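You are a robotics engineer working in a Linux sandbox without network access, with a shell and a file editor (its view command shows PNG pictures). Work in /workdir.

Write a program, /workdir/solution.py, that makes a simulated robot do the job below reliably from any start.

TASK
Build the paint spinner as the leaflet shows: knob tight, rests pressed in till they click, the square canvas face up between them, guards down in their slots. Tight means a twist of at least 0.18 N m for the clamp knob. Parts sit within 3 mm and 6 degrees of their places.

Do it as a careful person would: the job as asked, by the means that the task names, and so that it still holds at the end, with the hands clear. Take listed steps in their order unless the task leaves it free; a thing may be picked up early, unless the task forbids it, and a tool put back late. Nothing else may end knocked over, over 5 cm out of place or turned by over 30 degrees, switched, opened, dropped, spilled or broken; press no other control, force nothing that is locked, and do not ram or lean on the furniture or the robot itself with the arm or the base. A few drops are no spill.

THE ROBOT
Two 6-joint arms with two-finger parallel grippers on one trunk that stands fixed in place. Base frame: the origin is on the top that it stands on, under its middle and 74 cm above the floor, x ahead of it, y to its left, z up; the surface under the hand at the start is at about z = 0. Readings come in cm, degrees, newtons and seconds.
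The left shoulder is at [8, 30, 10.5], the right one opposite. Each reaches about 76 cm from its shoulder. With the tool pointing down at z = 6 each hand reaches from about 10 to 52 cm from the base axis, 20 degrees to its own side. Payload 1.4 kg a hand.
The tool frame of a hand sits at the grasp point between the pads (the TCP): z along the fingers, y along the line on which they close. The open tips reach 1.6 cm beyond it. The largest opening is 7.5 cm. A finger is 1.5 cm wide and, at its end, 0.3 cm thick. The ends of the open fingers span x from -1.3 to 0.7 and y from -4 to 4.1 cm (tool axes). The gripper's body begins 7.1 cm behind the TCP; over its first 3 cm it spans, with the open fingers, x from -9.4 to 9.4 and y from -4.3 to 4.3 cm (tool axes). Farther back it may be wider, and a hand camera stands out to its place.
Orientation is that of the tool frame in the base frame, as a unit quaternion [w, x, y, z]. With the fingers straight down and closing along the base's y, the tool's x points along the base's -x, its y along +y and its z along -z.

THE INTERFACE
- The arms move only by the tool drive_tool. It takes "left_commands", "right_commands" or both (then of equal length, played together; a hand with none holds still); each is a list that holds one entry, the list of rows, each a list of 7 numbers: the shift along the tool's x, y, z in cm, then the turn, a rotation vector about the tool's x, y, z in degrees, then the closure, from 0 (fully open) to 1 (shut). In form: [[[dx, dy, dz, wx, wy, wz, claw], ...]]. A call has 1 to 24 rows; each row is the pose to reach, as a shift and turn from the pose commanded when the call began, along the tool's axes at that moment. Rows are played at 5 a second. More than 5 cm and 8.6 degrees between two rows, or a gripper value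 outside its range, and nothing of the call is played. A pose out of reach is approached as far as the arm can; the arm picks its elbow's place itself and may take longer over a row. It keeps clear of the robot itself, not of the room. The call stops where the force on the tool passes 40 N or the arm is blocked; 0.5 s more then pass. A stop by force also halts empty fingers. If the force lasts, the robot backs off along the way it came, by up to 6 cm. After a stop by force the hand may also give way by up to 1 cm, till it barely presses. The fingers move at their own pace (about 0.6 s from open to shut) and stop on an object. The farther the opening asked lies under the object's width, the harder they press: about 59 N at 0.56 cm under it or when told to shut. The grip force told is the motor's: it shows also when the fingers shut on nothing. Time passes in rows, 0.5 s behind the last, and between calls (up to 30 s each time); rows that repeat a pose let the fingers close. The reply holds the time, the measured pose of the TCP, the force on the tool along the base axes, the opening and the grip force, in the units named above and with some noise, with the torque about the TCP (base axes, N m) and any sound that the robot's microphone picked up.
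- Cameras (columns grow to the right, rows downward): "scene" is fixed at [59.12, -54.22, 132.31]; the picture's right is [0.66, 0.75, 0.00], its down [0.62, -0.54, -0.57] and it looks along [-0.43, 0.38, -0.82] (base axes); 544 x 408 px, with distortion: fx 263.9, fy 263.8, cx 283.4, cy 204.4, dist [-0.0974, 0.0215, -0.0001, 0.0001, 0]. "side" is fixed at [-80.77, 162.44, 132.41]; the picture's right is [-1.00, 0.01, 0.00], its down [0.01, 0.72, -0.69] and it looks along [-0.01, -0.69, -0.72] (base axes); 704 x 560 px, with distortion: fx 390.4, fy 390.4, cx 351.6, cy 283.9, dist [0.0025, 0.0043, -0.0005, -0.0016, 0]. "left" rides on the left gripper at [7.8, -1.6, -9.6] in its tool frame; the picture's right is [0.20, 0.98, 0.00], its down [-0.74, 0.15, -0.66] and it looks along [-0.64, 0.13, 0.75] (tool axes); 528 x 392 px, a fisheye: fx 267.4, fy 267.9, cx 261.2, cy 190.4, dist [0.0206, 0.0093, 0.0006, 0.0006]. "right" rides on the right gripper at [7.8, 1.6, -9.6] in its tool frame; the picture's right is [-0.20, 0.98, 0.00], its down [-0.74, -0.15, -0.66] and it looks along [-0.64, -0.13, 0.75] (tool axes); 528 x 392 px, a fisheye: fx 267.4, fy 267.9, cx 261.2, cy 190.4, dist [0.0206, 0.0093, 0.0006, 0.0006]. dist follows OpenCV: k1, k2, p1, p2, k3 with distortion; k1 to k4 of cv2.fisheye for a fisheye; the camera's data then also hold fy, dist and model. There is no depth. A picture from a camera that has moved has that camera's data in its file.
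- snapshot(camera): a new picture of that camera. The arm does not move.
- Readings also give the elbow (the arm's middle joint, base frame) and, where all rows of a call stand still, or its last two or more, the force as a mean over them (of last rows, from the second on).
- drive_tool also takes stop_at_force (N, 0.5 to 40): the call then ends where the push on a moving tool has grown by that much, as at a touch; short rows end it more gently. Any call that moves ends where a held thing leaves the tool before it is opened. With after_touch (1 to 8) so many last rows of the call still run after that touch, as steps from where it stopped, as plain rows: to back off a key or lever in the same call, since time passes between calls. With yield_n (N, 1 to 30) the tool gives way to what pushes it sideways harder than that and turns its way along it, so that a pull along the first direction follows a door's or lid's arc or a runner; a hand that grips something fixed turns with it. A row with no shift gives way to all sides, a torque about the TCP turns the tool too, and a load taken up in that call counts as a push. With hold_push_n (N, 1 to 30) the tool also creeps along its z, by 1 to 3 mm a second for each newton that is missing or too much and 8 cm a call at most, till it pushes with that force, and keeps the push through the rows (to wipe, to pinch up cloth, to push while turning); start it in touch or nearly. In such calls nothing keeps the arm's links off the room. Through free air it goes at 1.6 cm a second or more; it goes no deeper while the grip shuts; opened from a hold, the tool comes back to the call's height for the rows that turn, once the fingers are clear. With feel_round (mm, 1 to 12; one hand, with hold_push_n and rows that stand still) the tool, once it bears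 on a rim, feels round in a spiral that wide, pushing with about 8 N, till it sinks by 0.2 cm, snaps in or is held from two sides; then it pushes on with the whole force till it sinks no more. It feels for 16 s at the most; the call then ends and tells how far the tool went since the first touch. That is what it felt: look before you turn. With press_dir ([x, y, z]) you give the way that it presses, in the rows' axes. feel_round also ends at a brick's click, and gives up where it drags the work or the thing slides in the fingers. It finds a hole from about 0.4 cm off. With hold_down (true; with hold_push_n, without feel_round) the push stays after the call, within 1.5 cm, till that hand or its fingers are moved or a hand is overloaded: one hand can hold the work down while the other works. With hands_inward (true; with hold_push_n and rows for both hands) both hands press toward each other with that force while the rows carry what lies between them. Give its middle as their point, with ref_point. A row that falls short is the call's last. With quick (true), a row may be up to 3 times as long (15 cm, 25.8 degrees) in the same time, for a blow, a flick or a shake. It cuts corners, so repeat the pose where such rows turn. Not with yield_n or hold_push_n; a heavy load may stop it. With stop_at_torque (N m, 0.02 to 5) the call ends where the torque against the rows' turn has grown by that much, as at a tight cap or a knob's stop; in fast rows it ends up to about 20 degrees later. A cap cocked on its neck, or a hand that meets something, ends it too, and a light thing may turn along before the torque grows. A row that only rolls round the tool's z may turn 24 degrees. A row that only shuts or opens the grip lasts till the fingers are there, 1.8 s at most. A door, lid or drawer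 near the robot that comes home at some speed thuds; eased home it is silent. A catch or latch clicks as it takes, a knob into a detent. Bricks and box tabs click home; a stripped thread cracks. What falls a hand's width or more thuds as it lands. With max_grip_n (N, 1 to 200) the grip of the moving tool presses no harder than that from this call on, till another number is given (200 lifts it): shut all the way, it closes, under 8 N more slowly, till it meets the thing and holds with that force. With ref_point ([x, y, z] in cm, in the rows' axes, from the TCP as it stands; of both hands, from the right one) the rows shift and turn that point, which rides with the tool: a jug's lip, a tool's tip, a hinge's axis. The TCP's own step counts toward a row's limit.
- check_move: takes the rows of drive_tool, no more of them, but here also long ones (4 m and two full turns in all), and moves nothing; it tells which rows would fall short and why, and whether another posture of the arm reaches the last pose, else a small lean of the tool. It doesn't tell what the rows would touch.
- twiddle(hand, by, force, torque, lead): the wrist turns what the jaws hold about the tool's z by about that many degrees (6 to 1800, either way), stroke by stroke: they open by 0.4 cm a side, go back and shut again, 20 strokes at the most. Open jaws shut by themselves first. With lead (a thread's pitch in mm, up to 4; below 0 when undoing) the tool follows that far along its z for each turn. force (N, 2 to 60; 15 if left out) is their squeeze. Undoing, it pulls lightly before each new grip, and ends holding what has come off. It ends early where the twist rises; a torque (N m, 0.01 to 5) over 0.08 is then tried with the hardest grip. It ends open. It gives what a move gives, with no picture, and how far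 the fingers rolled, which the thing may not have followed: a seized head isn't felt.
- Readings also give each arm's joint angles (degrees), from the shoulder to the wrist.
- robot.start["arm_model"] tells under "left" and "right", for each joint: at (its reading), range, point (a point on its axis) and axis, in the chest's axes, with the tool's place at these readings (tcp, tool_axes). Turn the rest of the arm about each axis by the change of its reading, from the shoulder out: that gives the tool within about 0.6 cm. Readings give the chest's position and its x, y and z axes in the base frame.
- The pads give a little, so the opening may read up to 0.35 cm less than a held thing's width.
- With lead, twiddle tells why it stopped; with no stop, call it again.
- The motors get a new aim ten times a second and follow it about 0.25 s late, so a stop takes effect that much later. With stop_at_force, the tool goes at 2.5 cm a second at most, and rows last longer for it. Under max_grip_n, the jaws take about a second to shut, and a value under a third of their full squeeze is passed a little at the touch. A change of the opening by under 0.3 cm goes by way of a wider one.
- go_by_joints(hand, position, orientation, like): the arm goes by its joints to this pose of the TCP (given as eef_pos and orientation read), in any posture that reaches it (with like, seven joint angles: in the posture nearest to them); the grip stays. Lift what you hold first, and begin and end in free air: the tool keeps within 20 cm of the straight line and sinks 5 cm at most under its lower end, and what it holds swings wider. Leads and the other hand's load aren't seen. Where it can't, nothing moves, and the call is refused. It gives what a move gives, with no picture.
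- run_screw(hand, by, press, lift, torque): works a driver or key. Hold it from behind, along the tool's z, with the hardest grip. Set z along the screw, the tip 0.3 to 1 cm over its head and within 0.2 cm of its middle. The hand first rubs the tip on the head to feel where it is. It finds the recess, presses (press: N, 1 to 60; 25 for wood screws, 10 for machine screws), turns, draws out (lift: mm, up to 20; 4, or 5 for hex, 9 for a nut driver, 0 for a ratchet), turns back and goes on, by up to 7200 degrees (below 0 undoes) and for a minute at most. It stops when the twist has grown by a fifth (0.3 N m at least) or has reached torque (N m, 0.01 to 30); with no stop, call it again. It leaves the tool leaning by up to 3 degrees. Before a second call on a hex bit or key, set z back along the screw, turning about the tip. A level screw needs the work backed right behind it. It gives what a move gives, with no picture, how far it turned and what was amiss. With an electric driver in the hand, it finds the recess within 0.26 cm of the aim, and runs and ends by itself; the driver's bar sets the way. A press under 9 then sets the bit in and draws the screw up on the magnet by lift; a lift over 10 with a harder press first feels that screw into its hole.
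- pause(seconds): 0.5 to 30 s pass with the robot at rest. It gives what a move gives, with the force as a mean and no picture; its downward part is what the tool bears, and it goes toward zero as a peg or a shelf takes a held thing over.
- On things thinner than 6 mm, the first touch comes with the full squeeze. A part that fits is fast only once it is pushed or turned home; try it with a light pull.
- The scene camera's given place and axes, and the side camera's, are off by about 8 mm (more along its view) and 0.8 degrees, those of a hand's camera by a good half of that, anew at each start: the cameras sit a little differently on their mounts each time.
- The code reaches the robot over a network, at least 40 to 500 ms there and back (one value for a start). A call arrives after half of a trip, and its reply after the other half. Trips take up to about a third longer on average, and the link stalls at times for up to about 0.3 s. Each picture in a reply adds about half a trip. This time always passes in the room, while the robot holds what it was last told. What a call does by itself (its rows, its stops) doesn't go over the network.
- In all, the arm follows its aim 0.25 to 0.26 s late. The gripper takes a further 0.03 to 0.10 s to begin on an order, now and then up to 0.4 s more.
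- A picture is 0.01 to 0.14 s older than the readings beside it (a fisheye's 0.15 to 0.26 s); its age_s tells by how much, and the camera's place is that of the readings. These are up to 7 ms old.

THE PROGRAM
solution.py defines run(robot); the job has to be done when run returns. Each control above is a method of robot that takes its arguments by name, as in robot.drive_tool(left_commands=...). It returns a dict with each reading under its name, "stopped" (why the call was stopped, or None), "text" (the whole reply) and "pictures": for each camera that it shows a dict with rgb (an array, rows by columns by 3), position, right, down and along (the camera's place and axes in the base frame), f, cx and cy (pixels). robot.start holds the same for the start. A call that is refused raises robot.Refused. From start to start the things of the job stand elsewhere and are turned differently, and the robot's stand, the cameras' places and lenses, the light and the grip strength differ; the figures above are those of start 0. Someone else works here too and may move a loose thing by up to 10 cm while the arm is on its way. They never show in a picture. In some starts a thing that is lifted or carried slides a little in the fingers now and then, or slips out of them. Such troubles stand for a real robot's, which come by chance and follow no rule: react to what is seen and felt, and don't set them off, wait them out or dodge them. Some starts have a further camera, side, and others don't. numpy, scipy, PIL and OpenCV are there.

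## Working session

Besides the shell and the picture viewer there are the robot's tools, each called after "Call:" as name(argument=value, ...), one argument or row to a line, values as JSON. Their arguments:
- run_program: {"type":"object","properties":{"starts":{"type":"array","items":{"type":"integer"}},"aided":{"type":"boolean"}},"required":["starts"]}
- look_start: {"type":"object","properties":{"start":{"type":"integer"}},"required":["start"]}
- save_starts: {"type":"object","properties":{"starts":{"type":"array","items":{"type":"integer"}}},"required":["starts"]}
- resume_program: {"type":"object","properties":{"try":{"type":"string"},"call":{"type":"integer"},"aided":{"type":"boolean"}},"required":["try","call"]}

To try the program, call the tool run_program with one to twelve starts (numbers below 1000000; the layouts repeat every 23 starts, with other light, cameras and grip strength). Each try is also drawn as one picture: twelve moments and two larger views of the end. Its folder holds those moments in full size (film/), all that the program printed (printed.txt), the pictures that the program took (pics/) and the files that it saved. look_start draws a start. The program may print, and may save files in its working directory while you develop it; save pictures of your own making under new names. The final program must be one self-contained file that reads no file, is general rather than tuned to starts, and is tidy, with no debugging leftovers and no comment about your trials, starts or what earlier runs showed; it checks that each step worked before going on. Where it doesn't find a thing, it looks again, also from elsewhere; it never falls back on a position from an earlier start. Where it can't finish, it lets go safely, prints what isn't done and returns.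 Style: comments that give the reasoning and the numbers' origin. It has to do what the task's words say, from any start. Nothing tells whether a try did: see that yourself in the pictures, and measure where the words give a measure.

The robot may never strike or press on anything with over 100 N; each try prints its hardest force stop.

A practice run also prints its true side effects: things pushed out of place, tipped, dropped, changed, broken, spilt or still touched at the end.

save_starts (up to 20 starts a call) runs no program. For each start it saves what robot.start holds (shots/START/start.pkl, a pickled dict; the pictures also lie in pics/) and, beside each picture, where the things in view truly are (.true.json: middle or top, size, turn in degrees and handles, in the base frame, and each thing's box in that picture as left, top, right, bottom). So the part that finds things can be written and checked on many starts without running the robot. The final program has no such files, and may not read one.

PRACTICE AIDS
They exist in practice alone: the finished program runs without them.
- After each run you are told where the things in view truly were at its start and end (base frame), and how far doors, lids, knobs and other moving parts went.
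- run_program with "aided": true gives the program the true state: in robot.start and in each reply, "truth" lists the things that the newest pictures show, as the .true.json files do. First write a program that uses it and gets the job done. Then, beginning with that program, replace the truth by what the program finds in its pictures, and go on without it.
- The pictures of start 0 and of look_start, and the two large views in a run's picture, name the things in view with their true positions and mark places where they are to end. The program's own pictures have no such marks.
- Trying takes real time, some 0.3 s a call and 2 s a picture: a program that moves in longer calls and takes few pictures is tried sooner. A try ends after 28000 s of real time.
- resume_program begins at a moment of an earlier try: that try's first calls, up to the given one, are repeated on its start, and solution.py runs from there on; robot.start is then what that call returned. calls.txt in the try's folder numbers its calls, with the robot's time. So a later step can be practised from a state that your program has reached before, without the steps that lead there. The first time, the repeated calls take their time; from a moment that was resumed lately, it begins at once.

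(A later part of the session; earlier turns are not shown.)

```bash
cd /workdir && cat dev/src/50_*.py
```

```text
# ------------------------------------------------------------ looking round

# How far (degrees) a hand's camera may tilt from its readings.
UNCALIBRATED = np.arange(-9, 10, 3)


class Thing:
    """One part, and how well its pictures fitted."""
    numbers = itertools.count(100)

    def __init__(self, kind, pose, score):
        self.kind, self.pose, self.score = kind, pose, score
        self.name = f"{kind.name} {next(self.numbers)}"
        self.is_sure = self.is_built_in = False
        self.bad_grasps, self.times_moved = [], 0

    @property
    def middle(self):
        return place(self.pose, self.kind.middle)


class Bench:
    """What is known of the bench, its walls and the things on it, and how to learn more."""

    def __init__(self, robot):
        self.robot = robot
        # Until the bench has been looked over, all that is lower than the guards counts as
        # taken, and the walls as standing just beyond where the hands start.
        self.solids = {
            "bench": Solid.spanning([-200, -200, -50], [200, 200, 0]),
            "unseen": Solid.spanning([14, -200, 0], [200, 200, 14.5]),
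            "foot of mast": MAST[0], "mast": MAST[1],
            "leaflets": Solid.spanning([53, -200, 0], [200, 200, 200])}
        self.left, self.right = self.arms = [Arm(robot, hand, self.solids) for hand in SIDE]
        self.left.other, self.right.other = self.right, self.left
        self.set_wall(self.right.tool()[1, 3] - 9)
        self.views, self.base, self.fingers = [], None, {}
        self.things, self.mistaken = [], []
        self.sightings = {arm: [] for arm in self.arms}
        self.rng = np.random.default_rng(1)

    def set_wall(self, y):
        self.wall_y = y
        self.solids["side wall"] = Solid.spanning([-200, -300, 0], [200, y, 200])
        # An idle arm is folded up over its own shoulder and turned aside, as far as the wall allows.
        for arm, swing in zip(self.arms, (25, -np.clip(1.8 * (self.right.foot[1] - y - 14), 0, 45))):
            arm.parked = np.array([swing, -25, 90, 80, 0, 0.0])

    def look(self, arm):
        self.views.append(arm.look())
        return self.views[-1]

    def raise_hands(self):
        """Straight up first, since a hand may start between two guards. The wrist's stop
        allows that height only with the tool leaning outward."""
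        for arm in self.arms:
            tool = arm.tool()
            toward = heading(tool[:3, 3] - arm.foot)
            arm.straight(shift([*tool[:2, 3], 21]) @ hand_down(heading(-tool[:3, 0]), 24, toward), 1.5)
            arm.park(0)

    def measure_hand(self, arm):
        for lean in (0, -25, 25):
            if lean:
                arm.travel(arm.parked + [0, 0, 0, -15, 0, lean])
            self.fingers[arm] = measure_fingers(self.look(arm))
            if self.fingers[arm]:
                arm.errors[MOUNT_ERROR] = self.fingers[arm][0]
                return
        raise Trouble(f"the {arm.hand} camera does not show its fingers")

    def viewpoints(self, arm):
        """Random postures that are well clear of everything and look down, with their cameras."""
        q = self.rng.uniform([-100, -35, 25, 35, -50, -114], [100, 55, 125, 86, 50, 114], (5000, 6))
        cameras = arm.tool(q) @ arm.mount()
        good = place(cameras, [0, -0.4, 0.9])[:, 2] - cameras[:, 2, 3] < -0.65
        q, cameras = q[good], cameras[good]
        good = (arm.clearance(q, 0.5) > 2.5) & (arm.tool(q)[:, 2, 3] > 11)
        return q[good], cameras[good]

    @staticmethod
    def sharpness(view, cameras, points):
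        """Pixels to the cm on level ground, in the foreshortened direction; 0 where not shown."""
        sight = cameras[..., None, :3, 3] - points
        return view.shows(points, cameras) * view.focal[0] * sight[..., 2] / norm(sight) ** 2

    def look_over(self, arm, points, wanted):
        """Takes the picture that best covers `points`, each weighed by `wanted`."""
        q, cameras = self.viewpoints(arm)
        sharp = self.sharpness(self.narrow_view[arm], cameras, points)
        gain = np.clip((sharp - 4) / 3, 0, 1) @ wanted / (1 + np.abs(q - arm.q).max(1) / 300)
        arm.travel(q[gain.argmax()], 0.5, 2)
        return self.look(arm)

    def find_base(self, arm):
        points = grid([32, 38, 44], np.arange(-34, 10, 4), [TRAY_Z])
        wanted = np.ones(len(points))
        for _ in range(8):
            view = self.look_over(arm, points, wanted)
            guess = guess_base(view, UNCALIBRATED)
            sighting = guess is not None and sight_base(view, guess, (3, 5), 9)
            if sighting:
                self.sightings[arm].append(sighting)
                return flattened(view.pose @ sighting.seen)
            wanted[view.shows(points)] *= 0.4
        raise Trouble("the spinner base is not to be seen")

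    def calibrate_arm(self, arm):
        """Looks at the base from seven postures, as unlike each other as can be."""
        is_known, sightings = self.base is not None, self.sightings[arm]
        if not is_known:
            self.base = self.find_base(arm)
        taken, sighting = [arm.q], True
        for _ in range(14):
            q, cameras = self.camera_postures(arm, self.base[:3, 3], 28, 52, width=0.6, count=40000)
            good = (self.sharpness(self.narrow_view[arm], cameras, place(self.base, MARK_POINTS)) - 3).clip(0, 3).sum(1)
            q = q[good >= min(0.85 * good.max(), *np.sort(good)[-25 if sighting else -6:])]
            unlike = norm((q[:, None] - taken) * [2, 1, 1, 1.5, 1.5, 0.7]).min(1)
            taken.append(q[(unlike - 0.15 * np.abs(q - arm.q).max(1)).argmax()])
            arm.travel(taken[-1], 0.5, 3)
            view = self.look(arm)
            guess = self.base if len(sightings) >= 3 else guess_base(view, UNCALIBRATED)
            sighting = guess is not None and sight_base(view, guess, (3, 5), 8)
            if sighting:
                sightings.append(sighting)
                self.base = calibrate(arm, self.fingers[arm], sightings, self.base, is_known)
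            if len(sightings) == 7:
                break
        if len(sightings) < 4:
            raise Trouble(f"the {arm.hand} camera does not make out the base")
        for view in self.views:
            view.update_pose()
        arm.colour_cast = measure_colour_cast([s.view for s in sightings], self.base)

    def get_ready(self):
        self.raise_hands()
        self.narrow_view = {}
        for arm in (self.right, self.left):
            self.measure_hand(arm)
            self.narrow_view[arm] = View(self.robot.start["pictures"][arm.hand], arm, arm.q)
            self.narrow_view[arm].clear = self.narrow_view[arm].clear_of_hand(0.5)

    # The room

    def find_wall(self):
        """The side wall is no nearer than the bench's wood has been seen to go."""
        ys = np.arange(self.wall_y + 8, -130, -1.0)
        wood = plan_of(self.views, "wood", np.arange(0, 55.0), ys, 0)[0]
        is_bench = ndimage.maximum_filter1d((wood > 0.6).sum(0) >= 10, 3, origin=-1)
        self.set_wall(min(self.wall_y, ys[is_bench.argmin()] + 1.5))

    def find_leaflets(self):
        """Leaflets lean back by about 30 degrees wherever the far side of the bench shows no wood.
        Their feet are in one line, where the wood gives way to paper, 18 cm before the wall."""
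        xs, ys = np.arange(44, 66, 0.5), np.arange(self.wall_y, 90, 1.0)
        wood, seen = plan_of(self.views, "wood", xs, ys, 0, self.screens())
        paper = plan_of(self.views, "white", xs, ys, 0, self.screens())[0]
        is_bare = ~ndimage.binary_opening((wood[xs > 58] > 0.5).mean(0) < 0.4, np.ones(10))
        evidence = ((wood - paper) * seen)[:, ~is_bare].sum(1)
        foot = min(xs[np.cumsum(evidence + 1).argmax()], 58)
        del self.solids["leaflets"]
        self.solids["back wall"] = Solid.spanning([foot + 17, -200, 0], [200, 200, 200])
        for number, (run,) in enumerate(ndimage.find_objects(ndimage.label(~is_bare)[0])):
            self.solids[f"leaflet {number}"] = Solid.spanning(
                [0, ys[run][0] - 2, -1], [25, ys[run][-1] + 2, 32], shift([foot - 0.5, 0, 0]) @ turn(1, 25))

    def add_base(self):
        solids = self.solids
        solids["tray"] = Solid.spanning([-BASE_HALF, -BASE_HALF, 0], [BASE_HALF, BASE_HALF, TRAY_Z], self.base)
        solids["seat"] = Solid(self.base @ shift(UP), [1.5, 1.5, SEAT_Z - 1.15], True)
        solids["pin"] = Solid(self.base @ shift(PIN_TOP / 2 * UP), [0.5, 0.5, PIN_TOP / 2], True)
        for side in range(4):
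            frame = self.base @ turn(2, 90 * side)
            solids[f"rim {side}"] = Solid.spanning([11, -BASE_HALF, 0], [BASE_HALF, BASE_HALF, 2.7], frame)
            solids[f"post {side}"] = Solid.spanning([POST_INNER, POST_INNER, 0], [BASE_HALF, BASE_HALF, POST_TOP], frame)

    def move_base(self, base):
        """The base has been shifted, and with it all that is built onto it."""
        note('BASE MOVED', untwist(inverse(self.base) @ base))
        base = flattened(base)
        for thing in [thing for thing in self.things if thing.is_built_in]:
            self.put(thing, base @ inverse(self.base) @ thing.pose)
        self.base = base
        self.add_base()

    def screens(self, but="nothing"):
        """The solids that are large enough to hide a part from a camera."""
        cross = [thing.name for thing in self.built(BLACK_ARM, ORANGE_ARM) if " arm" not in but]
        names = ("guard", "canvas", "stand", "post", "rim", "hub", "mast", *cross)
        return [solid for name, solid in self.solids.items() if name.startswith(names) and not name.startswith(but)]

    def cover(self, arm, count, near=None):
        """Takes pictures of the bench, or of the part of it `near` some places, till all of it has been seen twice."""
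        for _ in range(count):
            points = grid(np.arange(4 if near is None else -2, 60, 3), np.arange(self.wall_y - 5, 42, 3), [0.5])
            times = np.zeros(len(points))
            for view in self.views:
                is_hidden = np.any([solid.hides(view.eye, points) for solid in self.screens()], 0)
                times += ramp(self.sharpness(view, view.pose, points), 4, 7) * np.where(is_hidden, 0.25, 1)
            wanted = np.clip(2 - times, 0, 2) ** 2 * (norm(points - arm.foot) < norm(points - arm.other.foot) + 8)
            if near is not None:
                wanted *= cdist(points[:, :2], near[:, :2]).min(1) < 13
            if wanted.sum() < (40 if near is None else 8):
                break
            arm.other.park()
            self.look_over(arm, points, wanted)
            self.find_wall()

    def survey(self):
        self.get_ready()
        for arm in (self.right, self.left):
            arm.other.park()
            self.calibrate_arm(arm)
            self.add_base()
            self.find_wall()
            self.cover(arm, 10 if arm is self.right else 7)
        self.take_stock()

    def take_stock(self):
        self.recognise_all()
        self.find_leaflets()
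        # What else lies about, such as another kit's parts, is flat and is only to be flown over.
        del self.solids["unseen"]
        self.solids["clutter"] = Solid.spanning([-200, -200, -50], [200, 200, 2.2])

    def recognise_all(self):
        for kind in KINDS:
            self.recognise(kind)
            for guard in [guard for guard in self.loose(GUARD) if not guard.is_sure][:1]:
                self.inspect(guard)
        self.add_supports()

    def add_supports(self):
        """The guards' stand and the canvas's block are mostly hidden, but go with what they carry."""
        guards = self.loose(GUARD)
        if len(guards) == GUARD.count or guards and "stand" not in self.solids:
            middle = np.mean([guard.middle for guard in guards], 0)
            self.solids["stand"] = Solid(upright([*middle[:2], 2], heading(guards[0].pose[:3, 0])), [6.3, 7.7, 2])
        for canvas in self.loose(CANVAS):
            self.solids["pedestal"] = Solid(shift([*canvas.middle[:2], 1.6]), [3.1, 3.1, 1.6], True)

    # The parts

    def loose(self, kind):
        return [thing for thing in self.things if thing.kind is kind and not thing.is_built_in]

    def built(self, *kinds):
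        return [thing for kind in kinds for thing in self.things if thing.kind is kind and thing.is_built_in]

    def put(self, thing, pose):
        """Notes where a thing is; with None, that it is no longer there."""
        for name in [name for name in self.solids if name.startswith(thing.name)]:
            del self.solids[name]
        self.things = [other for other in self.things if other is not thing]
        if pose is not None:
            kind, thing.pose = thing.kind, pose
            self.things.append(thing)
            # A guard has round corners and play along its slot, so a finger may brush past its end.
            half = kind.size / 2 - [0.6 * (kind is GUARD and thing.is_built_in), 0, 0]
            self.solids[thing.name] = Solid(pose @ shift(kind.middle), half, kind.is_round)
            for radius, low, high in kind.pins:
                self.solids[f"{thing.name} {low}"] = Solid(
                    pose @ shift((low + high) / 2 * UP), [radius, radius, (high - low) / 2], True)

    def ground_under(self, point):
        """The height of what a small part over this point would stand on."""
        supports = [solid for name, solid in self.solids.items() if name.startswith(("board", "tray")) or " arm" in name]
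        return max([0] + [round(2 * solid.half[2], 1) for solid in supports
                          if solid.distance(np.r_[point[:2], 0.6]) < 0])

    def best_fit(self, kind, pose, views, reaches):
        """Fits a part standing upright. A round one that fits badly so is tried leaning and lying too."""
        screens, fits = self.screens(kind.name), []
        levels = kind.levels if len(kind.levels) == 1 else {0, self.ground_under(pose[:3, 3]) or 1.2}
        for level, start in itertools.product(sorted(levels), along(pose, 1.2, 3) if kind.turns == 2 else [pose]):
            start = shift((level - pose[2, 3]) * UP) @ start
            fitted, score = fit_part(kind, start, views, [1, 1, 0.02, 0.05, 0.05, 5], reaches, screens)
            hovers = kind.is_round and abs(level - self.ground_under(fitted[:3, 3])) > 0.5
            fits.append((fitted, score - 0.15 * hovers - 0.05 * (level == 1.2 and not kind.is_round)))
        pose, score = max(fits, key=lambda fit: fit[1])
        if kind.is_round and 0.08 < score < 0.8:
            # Outside the tray, a part that is over something may lean on it.
            level = self.ground_under(pose[:3, 3])
            ground = np.r_[pose[:2, 3], level if level == TRAY_Z else 0.3 * pose[2, 3]]
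            ways = grid([42, 90, 125, 180], range(0, 360, 45))[:12 if kind.reversible else 25]
            for start in kind.resting(ground, ways[:, 1], ways[:, 0]):
                fit = fit_part(close_up(kind), start, views, [0.7, 0.7, 0.7, 20, 20, 1], reaches, screens)
                if fit[1] > score + 0.06 and place(fit[0], kind.middle)[2] > kind.middle[2] - 0.2:
                    fits.append(fit)
        pose, score = max(fits, key=lambda fit: fit[1])
        return kind.turned_over(pose) if kind.reversible and tilt(pose) > 90 else pose, score

    def views_of(self, kind, pose):
        """The pictures at hand that would show a part at this pose, best first."""
        face = place(pose, kind.pieces[0].mean(0) * UP)
        views = [view for view in self.views if view.shows(face)
                 and not any(solid.hides(view.eye, face) for solid in self.screens(kind.name))]
        return sorted(views, key=lambda view: norm(view.eye - face) / (0.2 + view.shows(place(pose, kind.pieces[0])).mean()))

    def solids_like(self, kind):
        return [self.solids[thing.name] for thing in self.things if thing.kind.tint == kind.tint]

    def recognise(self, kind, least=0.35):
        """Picks the parts of a kind that are still missing out of the pictures at hand, if they score at `least` so much."""
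        missing = kind.count - sum(thing.kind is kind for thing in self.things)
        if not missing:
            return
        taken = self.solids_like(kind) + [Solid(shift(point), [1.2, 1.2, 1], True) for other, point in self.mistaken if other is kind]
        found = []
        for pose in likely_places(kind, self.views, (-9, self.wall_y - 2), (66, 46), missing + (9 if kind is SPACER else 3),
                                  self.screens(kind.name), taken):
            found.append(Thing(kind, *self.best_fit(kind, pose, self.views_of(kind, pose)[:5], (5, 3, 2))))
            if sum(thing.score > 0.8 for thing in found) >= missing:
                break
        for thing in sorted(found, key=lambda thing: -thing.score):
            is_new = all(norm(thing.middle - other.middle) > 1.5 for other in self.things if other.kind is kind)
            if missing and is_new and thing.score > least:
                thing.is_sure = thing.score > 0.78 and tilt(thing.pose) < 5 and kind is not GUARD
                self.put(thing, thing.pose)
                missing -= 1
        note(kind.name, *['%.2f%s' % (t.score, '*' * (t in self.things)) for t in found])

    def camera_postures(self, arm, point, near, far, other_q=None, width=0.45, count=9000):
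        """Random free postures, with their cameras, that have `point` above the fingers in the picture
        or, with a larger `width`, beside them."""
        draw = self.rng.uniform
        tools = hand_down(draw(-180, 180, count), draw(0, 75, count), draw(-180, 180, count))
        cameras = tools @ arm.mount()
        across = draw(-width, width, count)
        in_picture = unit(np.c_[across, draw(-0.45, -0.3 + ramp(abs(across), 0.45, 1.3)), np.ones(count)])
        rays = (cameras[:, :3, :3] @ in_picture[..., None])[..., 0]
        tools[:, :3, 3] = point - rays * draw(near, far, (count, 1)) - cameras[:, :3, 3]
        q = arm.joints_for(tools)
        # Turned farther back than sideways, the arm may be shut in by the other one.
        q = q[(room_in_joints(q) > 3) & (np.abs(q[:, 0]) < 105) & (q[:, 2] > STRAIGHT)][:900]
        if len(q):
            q = q[arm.clearance(q, 0.5, other_q=other_q) > 2.5]
        return q, arm.tool(q) @ arm.mount()

    def would_show(self, arm, cameras, points, screens):
        """For each of a hand's camera poses, which of the points it would show."""
        is_hidden = np.any([screen.hides(cameras[:, None, :3, 3], points) for screen in screens], 0)
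        return self.narrow_view[arm].shows(points, cameras) & ~is_hidden

    def look_closely(self, thing, count):
        """Close pictures of a thing from unlike sides. From straight above, the ceiling light would glare on it."""
        kind, views = thing.kind, []
        arm = min(self.arms, key=lambda arm: norm(thing.middle - arm.foot) + 15 * SIDE[arm.hand])
        q, cameras = self.camera_postures(arm, thing.middle, 12.5 + 0.75 * kind.size[0], 28 + 0.6 * kind.size[0], arm.other.parked)
        sights = cameras[:, :3, 3] - thing.middle
        shown = self.would_show(arm, cameras, place(thing.pose, kind.balls()[:, :3]), self.screens(kind.name))
        cost = norm(sights) / 5 + np.abs(unit(sights)[:, 2] - 0.75) * 6 - 10 * shown.mean(1)
        for _ in range(count if len(q) else 0):
            best = (cost + np.abs(q - arm.q).max(1) / 150).argmin()
            cost += 3 * (unit(sights) @ unit(sights[best])).clip(0) ** 2
            with contextlib.suppress(OutOfReach):
                arm.travel(q[best], 0.5, 3)
                views.append(self.look(arm))
        return views

    def inspect(self, thing, is_last_resort=False):
        """Three close pictures settle what a thing is and how it lies."""
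        kind, views = thing.kind, self.look_closely(thing, 3)
        if kind is GUARD:
            return self.measure_guards(thing, views)
        self.put(thing, None)
        middle, reach, reaches = thing.middle[:2], 4 + kind.size[0] / 2, (12, 8, 5, 3, 2)
        fits = [self.best_fit(kind, upright([*middle, 0], heading(thing.pose[:3, 0])), views, reaches)]
        if fits[0][1] < 0.7:
            fits += [self.best_fit(kind, start, views, reaches) for start in likely_places(
                kind, views, middle - reach, middle + reach, 1, self.screens(kind.name), self.solids_like(kind))]
        pose, thing.score = max(fits, key=lambda fit: fit[1])
        # Yellow parts have look-alikes: each other, and brass nuts of other kits. A bearing shows no red from its side.
        thing.is_sure = thing.score > {"yellow": 0.56, "red": 0.33 if is_last_resort else 0.5}.get(kind.tint, 0.42)
        self.put(thing, pose if thing.is_sure else None)
        if not thing.is_sure:
            self.mistaken.append((kind, thing.middle))
        note('inspect', thing.name, thing.score, place(pose, kind.middle), tilt(pose))

    def measure_guards(self, first, views):
        """Close pictures of one guard show its neighbours too. Their upright ends tell where they are lengthwise."""
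        self.recognise(GUARD)
        for guard in [guard for guard in self.loose(GUARD) if norm(guard.middle - first.middle) < 14]:
            pose, score = best_of(GUARD_FACE, along(guard.pose, 0.9, 4), views, [1, 0.3, 0.05, 1.5, 0.5, 2], self.screens(guard.name))
            note('measure', guard.name, score, untwist(inverse(guard.pose) @ pose))
            guard.is_sure = score > 0.3 or guard is first and guard.score > 0.75
            self.put(guard, pose if score > 0.3 else guard.pose)
        if not first.is_sure:
            self.put(first, None)

    def look_again(self, near=None):
        """Takes stock anew, of the whole bench or `near` some places. Older pictures no longer count."""
        self.views, self.mistaken = [], []
        for arm in (self.right, self.left):
            self.cover(arm, 10 if near is None else 4, near)
        # Parts that lean are hard to make out from afar, so they are not given up for that.
        for thing in [thing for thing in self.things if not thing.is_built_in and tilt(thing.pose) < 8]:
            views, screens = self.views_of(thing.kind, thing.pose)[:4], self.screens(thing.kind.name)
            if len(views) > 1 and norm(views[1].eye - thing.middle) < 40:
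                if fit_part(thing.kind, thing.pose, views, [0.2, 0.2, 0.05, 0.1, 0.1, 1], (3, 2), screens)[1] < 0.4:
                    self.put(thing, None)
        self.recognise_all()

    def find(self, kind):
        """A loose part of this kind whose place is sure. One that is missing is looked for in the
        pictures at hand, then twice more all over the bench."""
        for search in range(7):
            for thing in sorted(self.loose(kind), key=lambda thing: (not thing.is_sure, -thing.score)):
                if not thing.is_sure:
                    self.inspect(thing, search > 2)
                if thing.is_sure:
                    return thing
            if search in (2, 4):
                self.look_again()
            else:
                self.recognise(kind, 0.15)
        raise Trouble(f"no {kind.name} is to be seen")
```

```bash
cd /workdir && sed -n 82,275p dev/src/70_*.py
```

```text
        thing = hold.thing
        thing.is_built_in = True
        views = self.look_at_base(hold.arm)
        for least in (0.45, 0.35, 0.25):
            self.sight_cross(views, self.arms)
            home = thing.pose
            pose, score = self.fit_built(thing, home, views, self.arms)
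            note('confirm', thing.name, score, rel(self, pose), tell(thing.kind))
            # The smaller a part, the less its outline tells of its tilt. A canvas caught on a pin slants by 3 degrees or more.
            is_level = tilt(pose) < (2.7 if thing.kind is CANVAS else 3 + 25 / thing.kind.size.max())
            if score > least - 0.15 * (thing.kind is SPACER) and norm((pose - home)[:3, 3]) < 0.7 and is_level:
                return
            if least > 0.3:
                views = [self.anchored(view) for view in self.look_closely(thing, 2)]
        if score > 0.55:
            # It is plainly seen to sit wrong, so it is to be taken anew from there.
            thing.is_built_in, thing.is_sure = False, True
            return self.put(thing, pose)
        self.put(thing, None)
        self.look_again(np.array([thing.middle, hold.source[:3, 3]]))
        for found in self.loose(thing.kind):
            found.is_built_in = norm(found.middle - thing.middle) < 0.6

    def plan_way(self, thing, seat):
        """A hold that brings a thing into its seat or, where there is none, one that makes way for that."""
        direct, drag = functools.partial(self.plan_hold, thing, seat), functools.partial(self.plan_drag, thing)
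        move = functools.partial(self.plan_move, thing, seat.frame @ seat.places[seat.costs.argmin()])
        fair = (6 if thing.kind.is_round else 12) + 3 * thing.times_moved
        # How near to itself the robot goes is known to half a cm. Asking for too much only makes it stop short.
        for caution, plan, bearable in ((0.3, direct, fair), (-0.1, direct, fair), (0.3, move, fair + tilt(thing.pose) / 10),
                                        (0.3, drag, 9), (-0.2, drag, 12), (-0.5, direct, 99), (-0.5, move, 99), (-0.5, drag, 99)):
            self.left.caution = self.right.caution = caution
            hold = plan()
            if hold and hold.cost < bearable:
                thing.is_sure = plan is direct
                thing.times_moved += plan is not direct
                return hold
        raise Trouble(f"no hand can take the {thing.kind.name}")

    def room_for(self, thing, poses):
        """How far a thing would be from all others at each of these poses."""
        balls = thing.kind.balls()
        return (self.gap_at(place(poses, balls[:, :3]), thing, "bench", "tray") - balls[:, 3]).min(-1)

    def plan_move(self, thing, like):
        """A hold that lays a thing on a free spot where it can be taken anew: an arm before the robot and turned
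        `like` a given pose, a round part in the tray. The bench stops the hand from turning a part that lies on its
        side by more than 70 degrees, but let go at a slant of up to 30 it rights itself. Or else it is left lying,
        with its top toward the robot."""
        if thing.kind.is_round:
            slants = [slant for slant in (-110, -90, -30, -20, 0, 20, 30, 90, 110) if abs(slant) < tilt(thing.pose) + 12]
            spots = np.vstack([place(self.base, grid([-5, 5], [-5, 5], [TRAY_Z])), grid([22], [-12, -4, 4, 12], [0])])
            spot, yaw, slant = grid(range(len(spots)), range(0, 360, 30), slants).astype(int).T
            places = thing.kind.resting(spots[spot], yaw, slant)
            costs = np.abs(slant) / 18 + 1.5 * places[:, 0, 2] * (np.abs(slant) > 45) + (spot > 3)
        else:
            x, y, yaw = grid([17, 21, 25], range(-24, 13, 6), range(0, 360, 30)).T
            places = upright(np.c_[x, y, 0 * x], yaw)
            costs = np.abs(wrap(yaw - heading(like[:3, 0]), 180)) / 20
        gaps = self.room_for(thing, places)
        seat = Seat(self, None, inverse(self.base) @ places[gaps > 1.4], 1, (costs + 3 * ramp(gaps, 4, 1.4))[gaps > 1.4], False)
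        if len(seat.places):
            return self.plan_hold(thing, seat) or not thing.kind.pins and self.plan_hold(thing, seat, by_faces=True)

    def plan_drag(self, thing):
        """A hold without a seat, for a part that the fingers cannot get round: it is to be drawn 6 cm away from its
        neighbours and the robot's feet. One that lies on its side would roll, unless that is along its axis."""
        ways, draw = place(turn(2, np.arange(0, 360, 15)), [6, 0, 0]), self.rng.uniform
        gaps = self.room_for(thing, shift(ways * np.linspace(0.2, 1, 5)[:, None, None]) @ thing.pose)
        feet = cdist(thing.middle + ways, [arm.foot for arm in self.arms]).min(1)
        way = ways[(gaps.clip(max=2.5).mean(0) + 2 * gaps.min(0).clip(max=0.5) + feet.clip(max=14)
                    + 0.4 * np.abs(ways @ thing.pose[:3, 2])).argmax()]
        above = thing.middle + np.outer(np.arange(0, 5, 0.05), UP)
        tip = above[self.solids[thing.name].distance(above) < 0.4][-1]
        if tilt(thing.pose) < 55:
            tip = place(thing.pose, 2 * thing.kind.middle) + 0.3 * UP
        # Flat tips slide off. With the hand leant, their front corner is lowest and hooks into the part's bore.
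        yaws = draw(-180, 180, 3000)
        tools = shift(tip) @ hand_down(yaws, draw(12, 60, 3000), yaws + draw(-50, 50, 3000)) @ shift([-0.45, 0, -1.55])
        series = np.stack([tools, tools @ shift(-3 * UP), *(shift(step) @ tools for step in (0 * UP, way / 2, way, way + 3 * UP))], 1)
        costs = np.array([self.strain(arm, series, 0.1, [thing.name]) + 16 * (1 + tools[:, 2, :3] @ unit(np.array([1, 0, 2])))
                          for arm in self.arms])
        i, j = np.unravel_index(costs.argmin(), costs.shape)
        return Hold(self.arms[i], thing, thing.pose, [0] + [inverse(thing.pose) @ tools[j]] * 3, 0.1, way, None, None, costs[i, j])

    # Bearings, spacer, hub and arms

    def plan_round(self, kind, z, top):
        return self.plan_way(self.find(kind), Seat(self, None, shift(z * UP) @ symmetries(kind), top - z))

    def plan_black_arm(self):
        """It may lie at any turn, so one is chosen at which the orange arm is easy to lay across it."""
        black, orange = self.find(BLACK_ARM), self.find(ORANGE_ARM)
        places = upright(ARM_Z * UP, np.arange(0, 360, 15))
        holds = [self.plan_hold(orange, Seat(self, None, spot @ turn(2, [90, 270]), 2)) for spot in places[:12]]
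        costs = [hold.cost if hold else 8 for hold in holds]
        return self.plan_way(black, Seat(self, None, places, STUD_TOP - ARM_Z, costs * 2))

    def plan_orange_arm(self):
        seat = Seat(self, self.built(BLACK_ARM)[0], upright(ARM_Z * UP, [90, 270]), STUD_TOP - ARM_Z - MOUTH[ORANGE_ARM])
        return self.plan_way(self.find(ORANGE_ARM), seat)

    # The knob

    @staticmethod
    def can_turn_knob(arm, q):
        is_free = room_in_joints(q) > 3
        if is_free.any():
            is_free[is_free] = arm.clearance(q[is_free], 4.4, NO_LOAD, ("hub", "black", "orange", "knob", "other arm")) > 0.7
        return is_free

    def knob_stroke(self, arm, knob, holdings):
        """The longest clockwise turn of the knob that the arm can make with any of these grips, as tool poses."""
        tools = knob @ turn(2, np.arange(355, -180, -5))[None] @ holdings[:, None]
        q = arm.joints_for(tools)
        is_free = self.can_turn_knob(arm, q)
        strokes = [(i, first, min(first + 34, run.stop)) for i, row in enumerate(is_free)
                   for (run,) in ndimage.find_objects(ndimage.label(row)[0]) for first in range(run.start, run.stop)]
        i, first, last = max(strokes, key=lambda s: s[2] - s[1] - np.ptp(q[s[0], s[1]:s[2], :5], axis=0).sum() / 40
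                             - np.abs(q[s[0], s[1]:s[2], 5]).max() / 40)
        return tools[i, first:last]

    def block_cross(self, arm, sweep):
        """The hub spins freely, so the free hand's shut fingers go down between two arms of the cross.
        It leans far out, to stay clear of the other arm in all the postures of `sweep`."""
        draw, count = self.rng.uniform, 4000
        around = draw(-180, 180, count)
        tips = place(self.base @ turn(2, around), [7, 0, ARM_Z + 0.45])
        inward = heading(self.base[:3, 3] - tips)
        tools = shift(tips) @ hand_down(draw(-180, 180, count), draw(30, 75, count), inward + draw(-50, 50, count)) @ shift(-0.7 * UP)
        series = np.stack([tools, tools @ shift(-2 * UP), tools @ shift(-5 * UP)], 1)
        q = arm.joints_for(series)
        good = np.flatnonzero(room_in_joints(q).min(1) > 3)[:400]
        gaps = arm.clearance(q[good], 0.1, ignore=["other arm"]).min(1)
        good, gaps = good[gaps > 0.6], gaps[gaps > 0.6]
        if not len(good):
            raise Trouble("the free hand cannot reach the cross")
        own, own_radii = arm.balls(q[good][:, ::2], 0.1)
        apart = np.min([arm.other.gap_to(own, own_radii, posture) for posture in sweep], (0, 2))
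        best = (np.minimum(gaps, 1.5) + np.minimum(apart, 3) - np.abs(q[good, 0] - arm.q).max(1) / 300).argmax()
        note('block', len(good), gaps[best], apart[best], q[good[best], 0])
        arm.travel(q[good[best], 2], 0.1, 2)
        arm.is_busy = True
        arm.straight(tools[good[best]], 1.2, 2)
        arm.settle(tools[good[best]], UP)

    def free_helper(self):
        """The hand that has kept the cross still lets go of it."""
        for arm in self.arms:
            if arm.is_busy:
                arm.is_busy = False
                if arm.width > 1:
                    arm.ease()
                    arm.grip(4.2)
                arm.retreat(4.5)

    def screw_on(self, hold):
        """Runs the knob down its 6.4 turns, stroke by stroke, and then twists it tight. Until it clamps the arms,
        only the friction of a 12 N push (8 mm too deep) keeps the hub from turning along."""
        self.insert(hold)
        arm, knob = hold.arm, upright(hold.pose[:3, 3])
        first = knob @ turn(2, -np.arange(0, 170, 5)) @ inverse(knob) @ arm.tool(arm.aim)
        first = first[:max(2, np.minimum.accumulate(self.can_turn_knob(arm, arm.joints_for(first))).sum())]
        stroke = self.knob_stroke(arm, knob, side_grasps(KNOB, range(-12, 37, 6))[1])
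        note('stroke', len(first), len(stroke), stroke[0][:3, 2], arm.joints_for(stroke[[0, -1]]))
        sweep = arm.joints_for(np.vstack([first[::3], stroke[::3], stroke[-1:]]))
        self.block_cross(arm.other, sweep)
        arm.load, turned, overdue, is_down = NO_LOAD, 0, 3200, False
        while turned < 7000:
            if turned > overdue and not arm.reply["stopped"]:
                # The cross must have got past the other hand.
                overdue += 900
                self.free_helper()
                self.sight_cross(self.look_at_base(arm), self.arms)
                self.block_cross(arm.other, sweep)
            tools = shift(-min(PITCH * turned / 360, 0.8) * UP) @ (stroke if turned else first)
            if turned:
                self.regrip_knob(arm, tools)
            rows = arm.joints_for(shift(-0.8 * UP) @ tools)
            turned += 5 * (len(tools) - 1)
            if is_down:
                # Friction puts the torque reading out by 0.1 N m, and part of the twist is lost under
                # the knob, so it is taken to 0.4 N m for the 0.18 that are asked.
                for row in rows[1:]:
                    arm.follow([row], 1, 0)
                    note(' twist', sense(arm), tell(KNOB, BLACK_ARM, HUB))
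                    if abs(arm.torque[2]) > 0.4:
                        return arm.ease()
            else:
                # Near the end the strokes are slower, so that the stop does not come too late.
                stride = 3 if turned < 1900 else 2
                is_down = arm.follow(np.vstack([rows[1::stride], rows[-1]]), 0, 0, stop_at_torque=0.15, quick=True)
            note(' turned', turned, arm.tool()[2, 3], sense(arm), tell(KNOB, BLACK_ARM, HUB))
        raise Trouble("the knob does not come tight")
```

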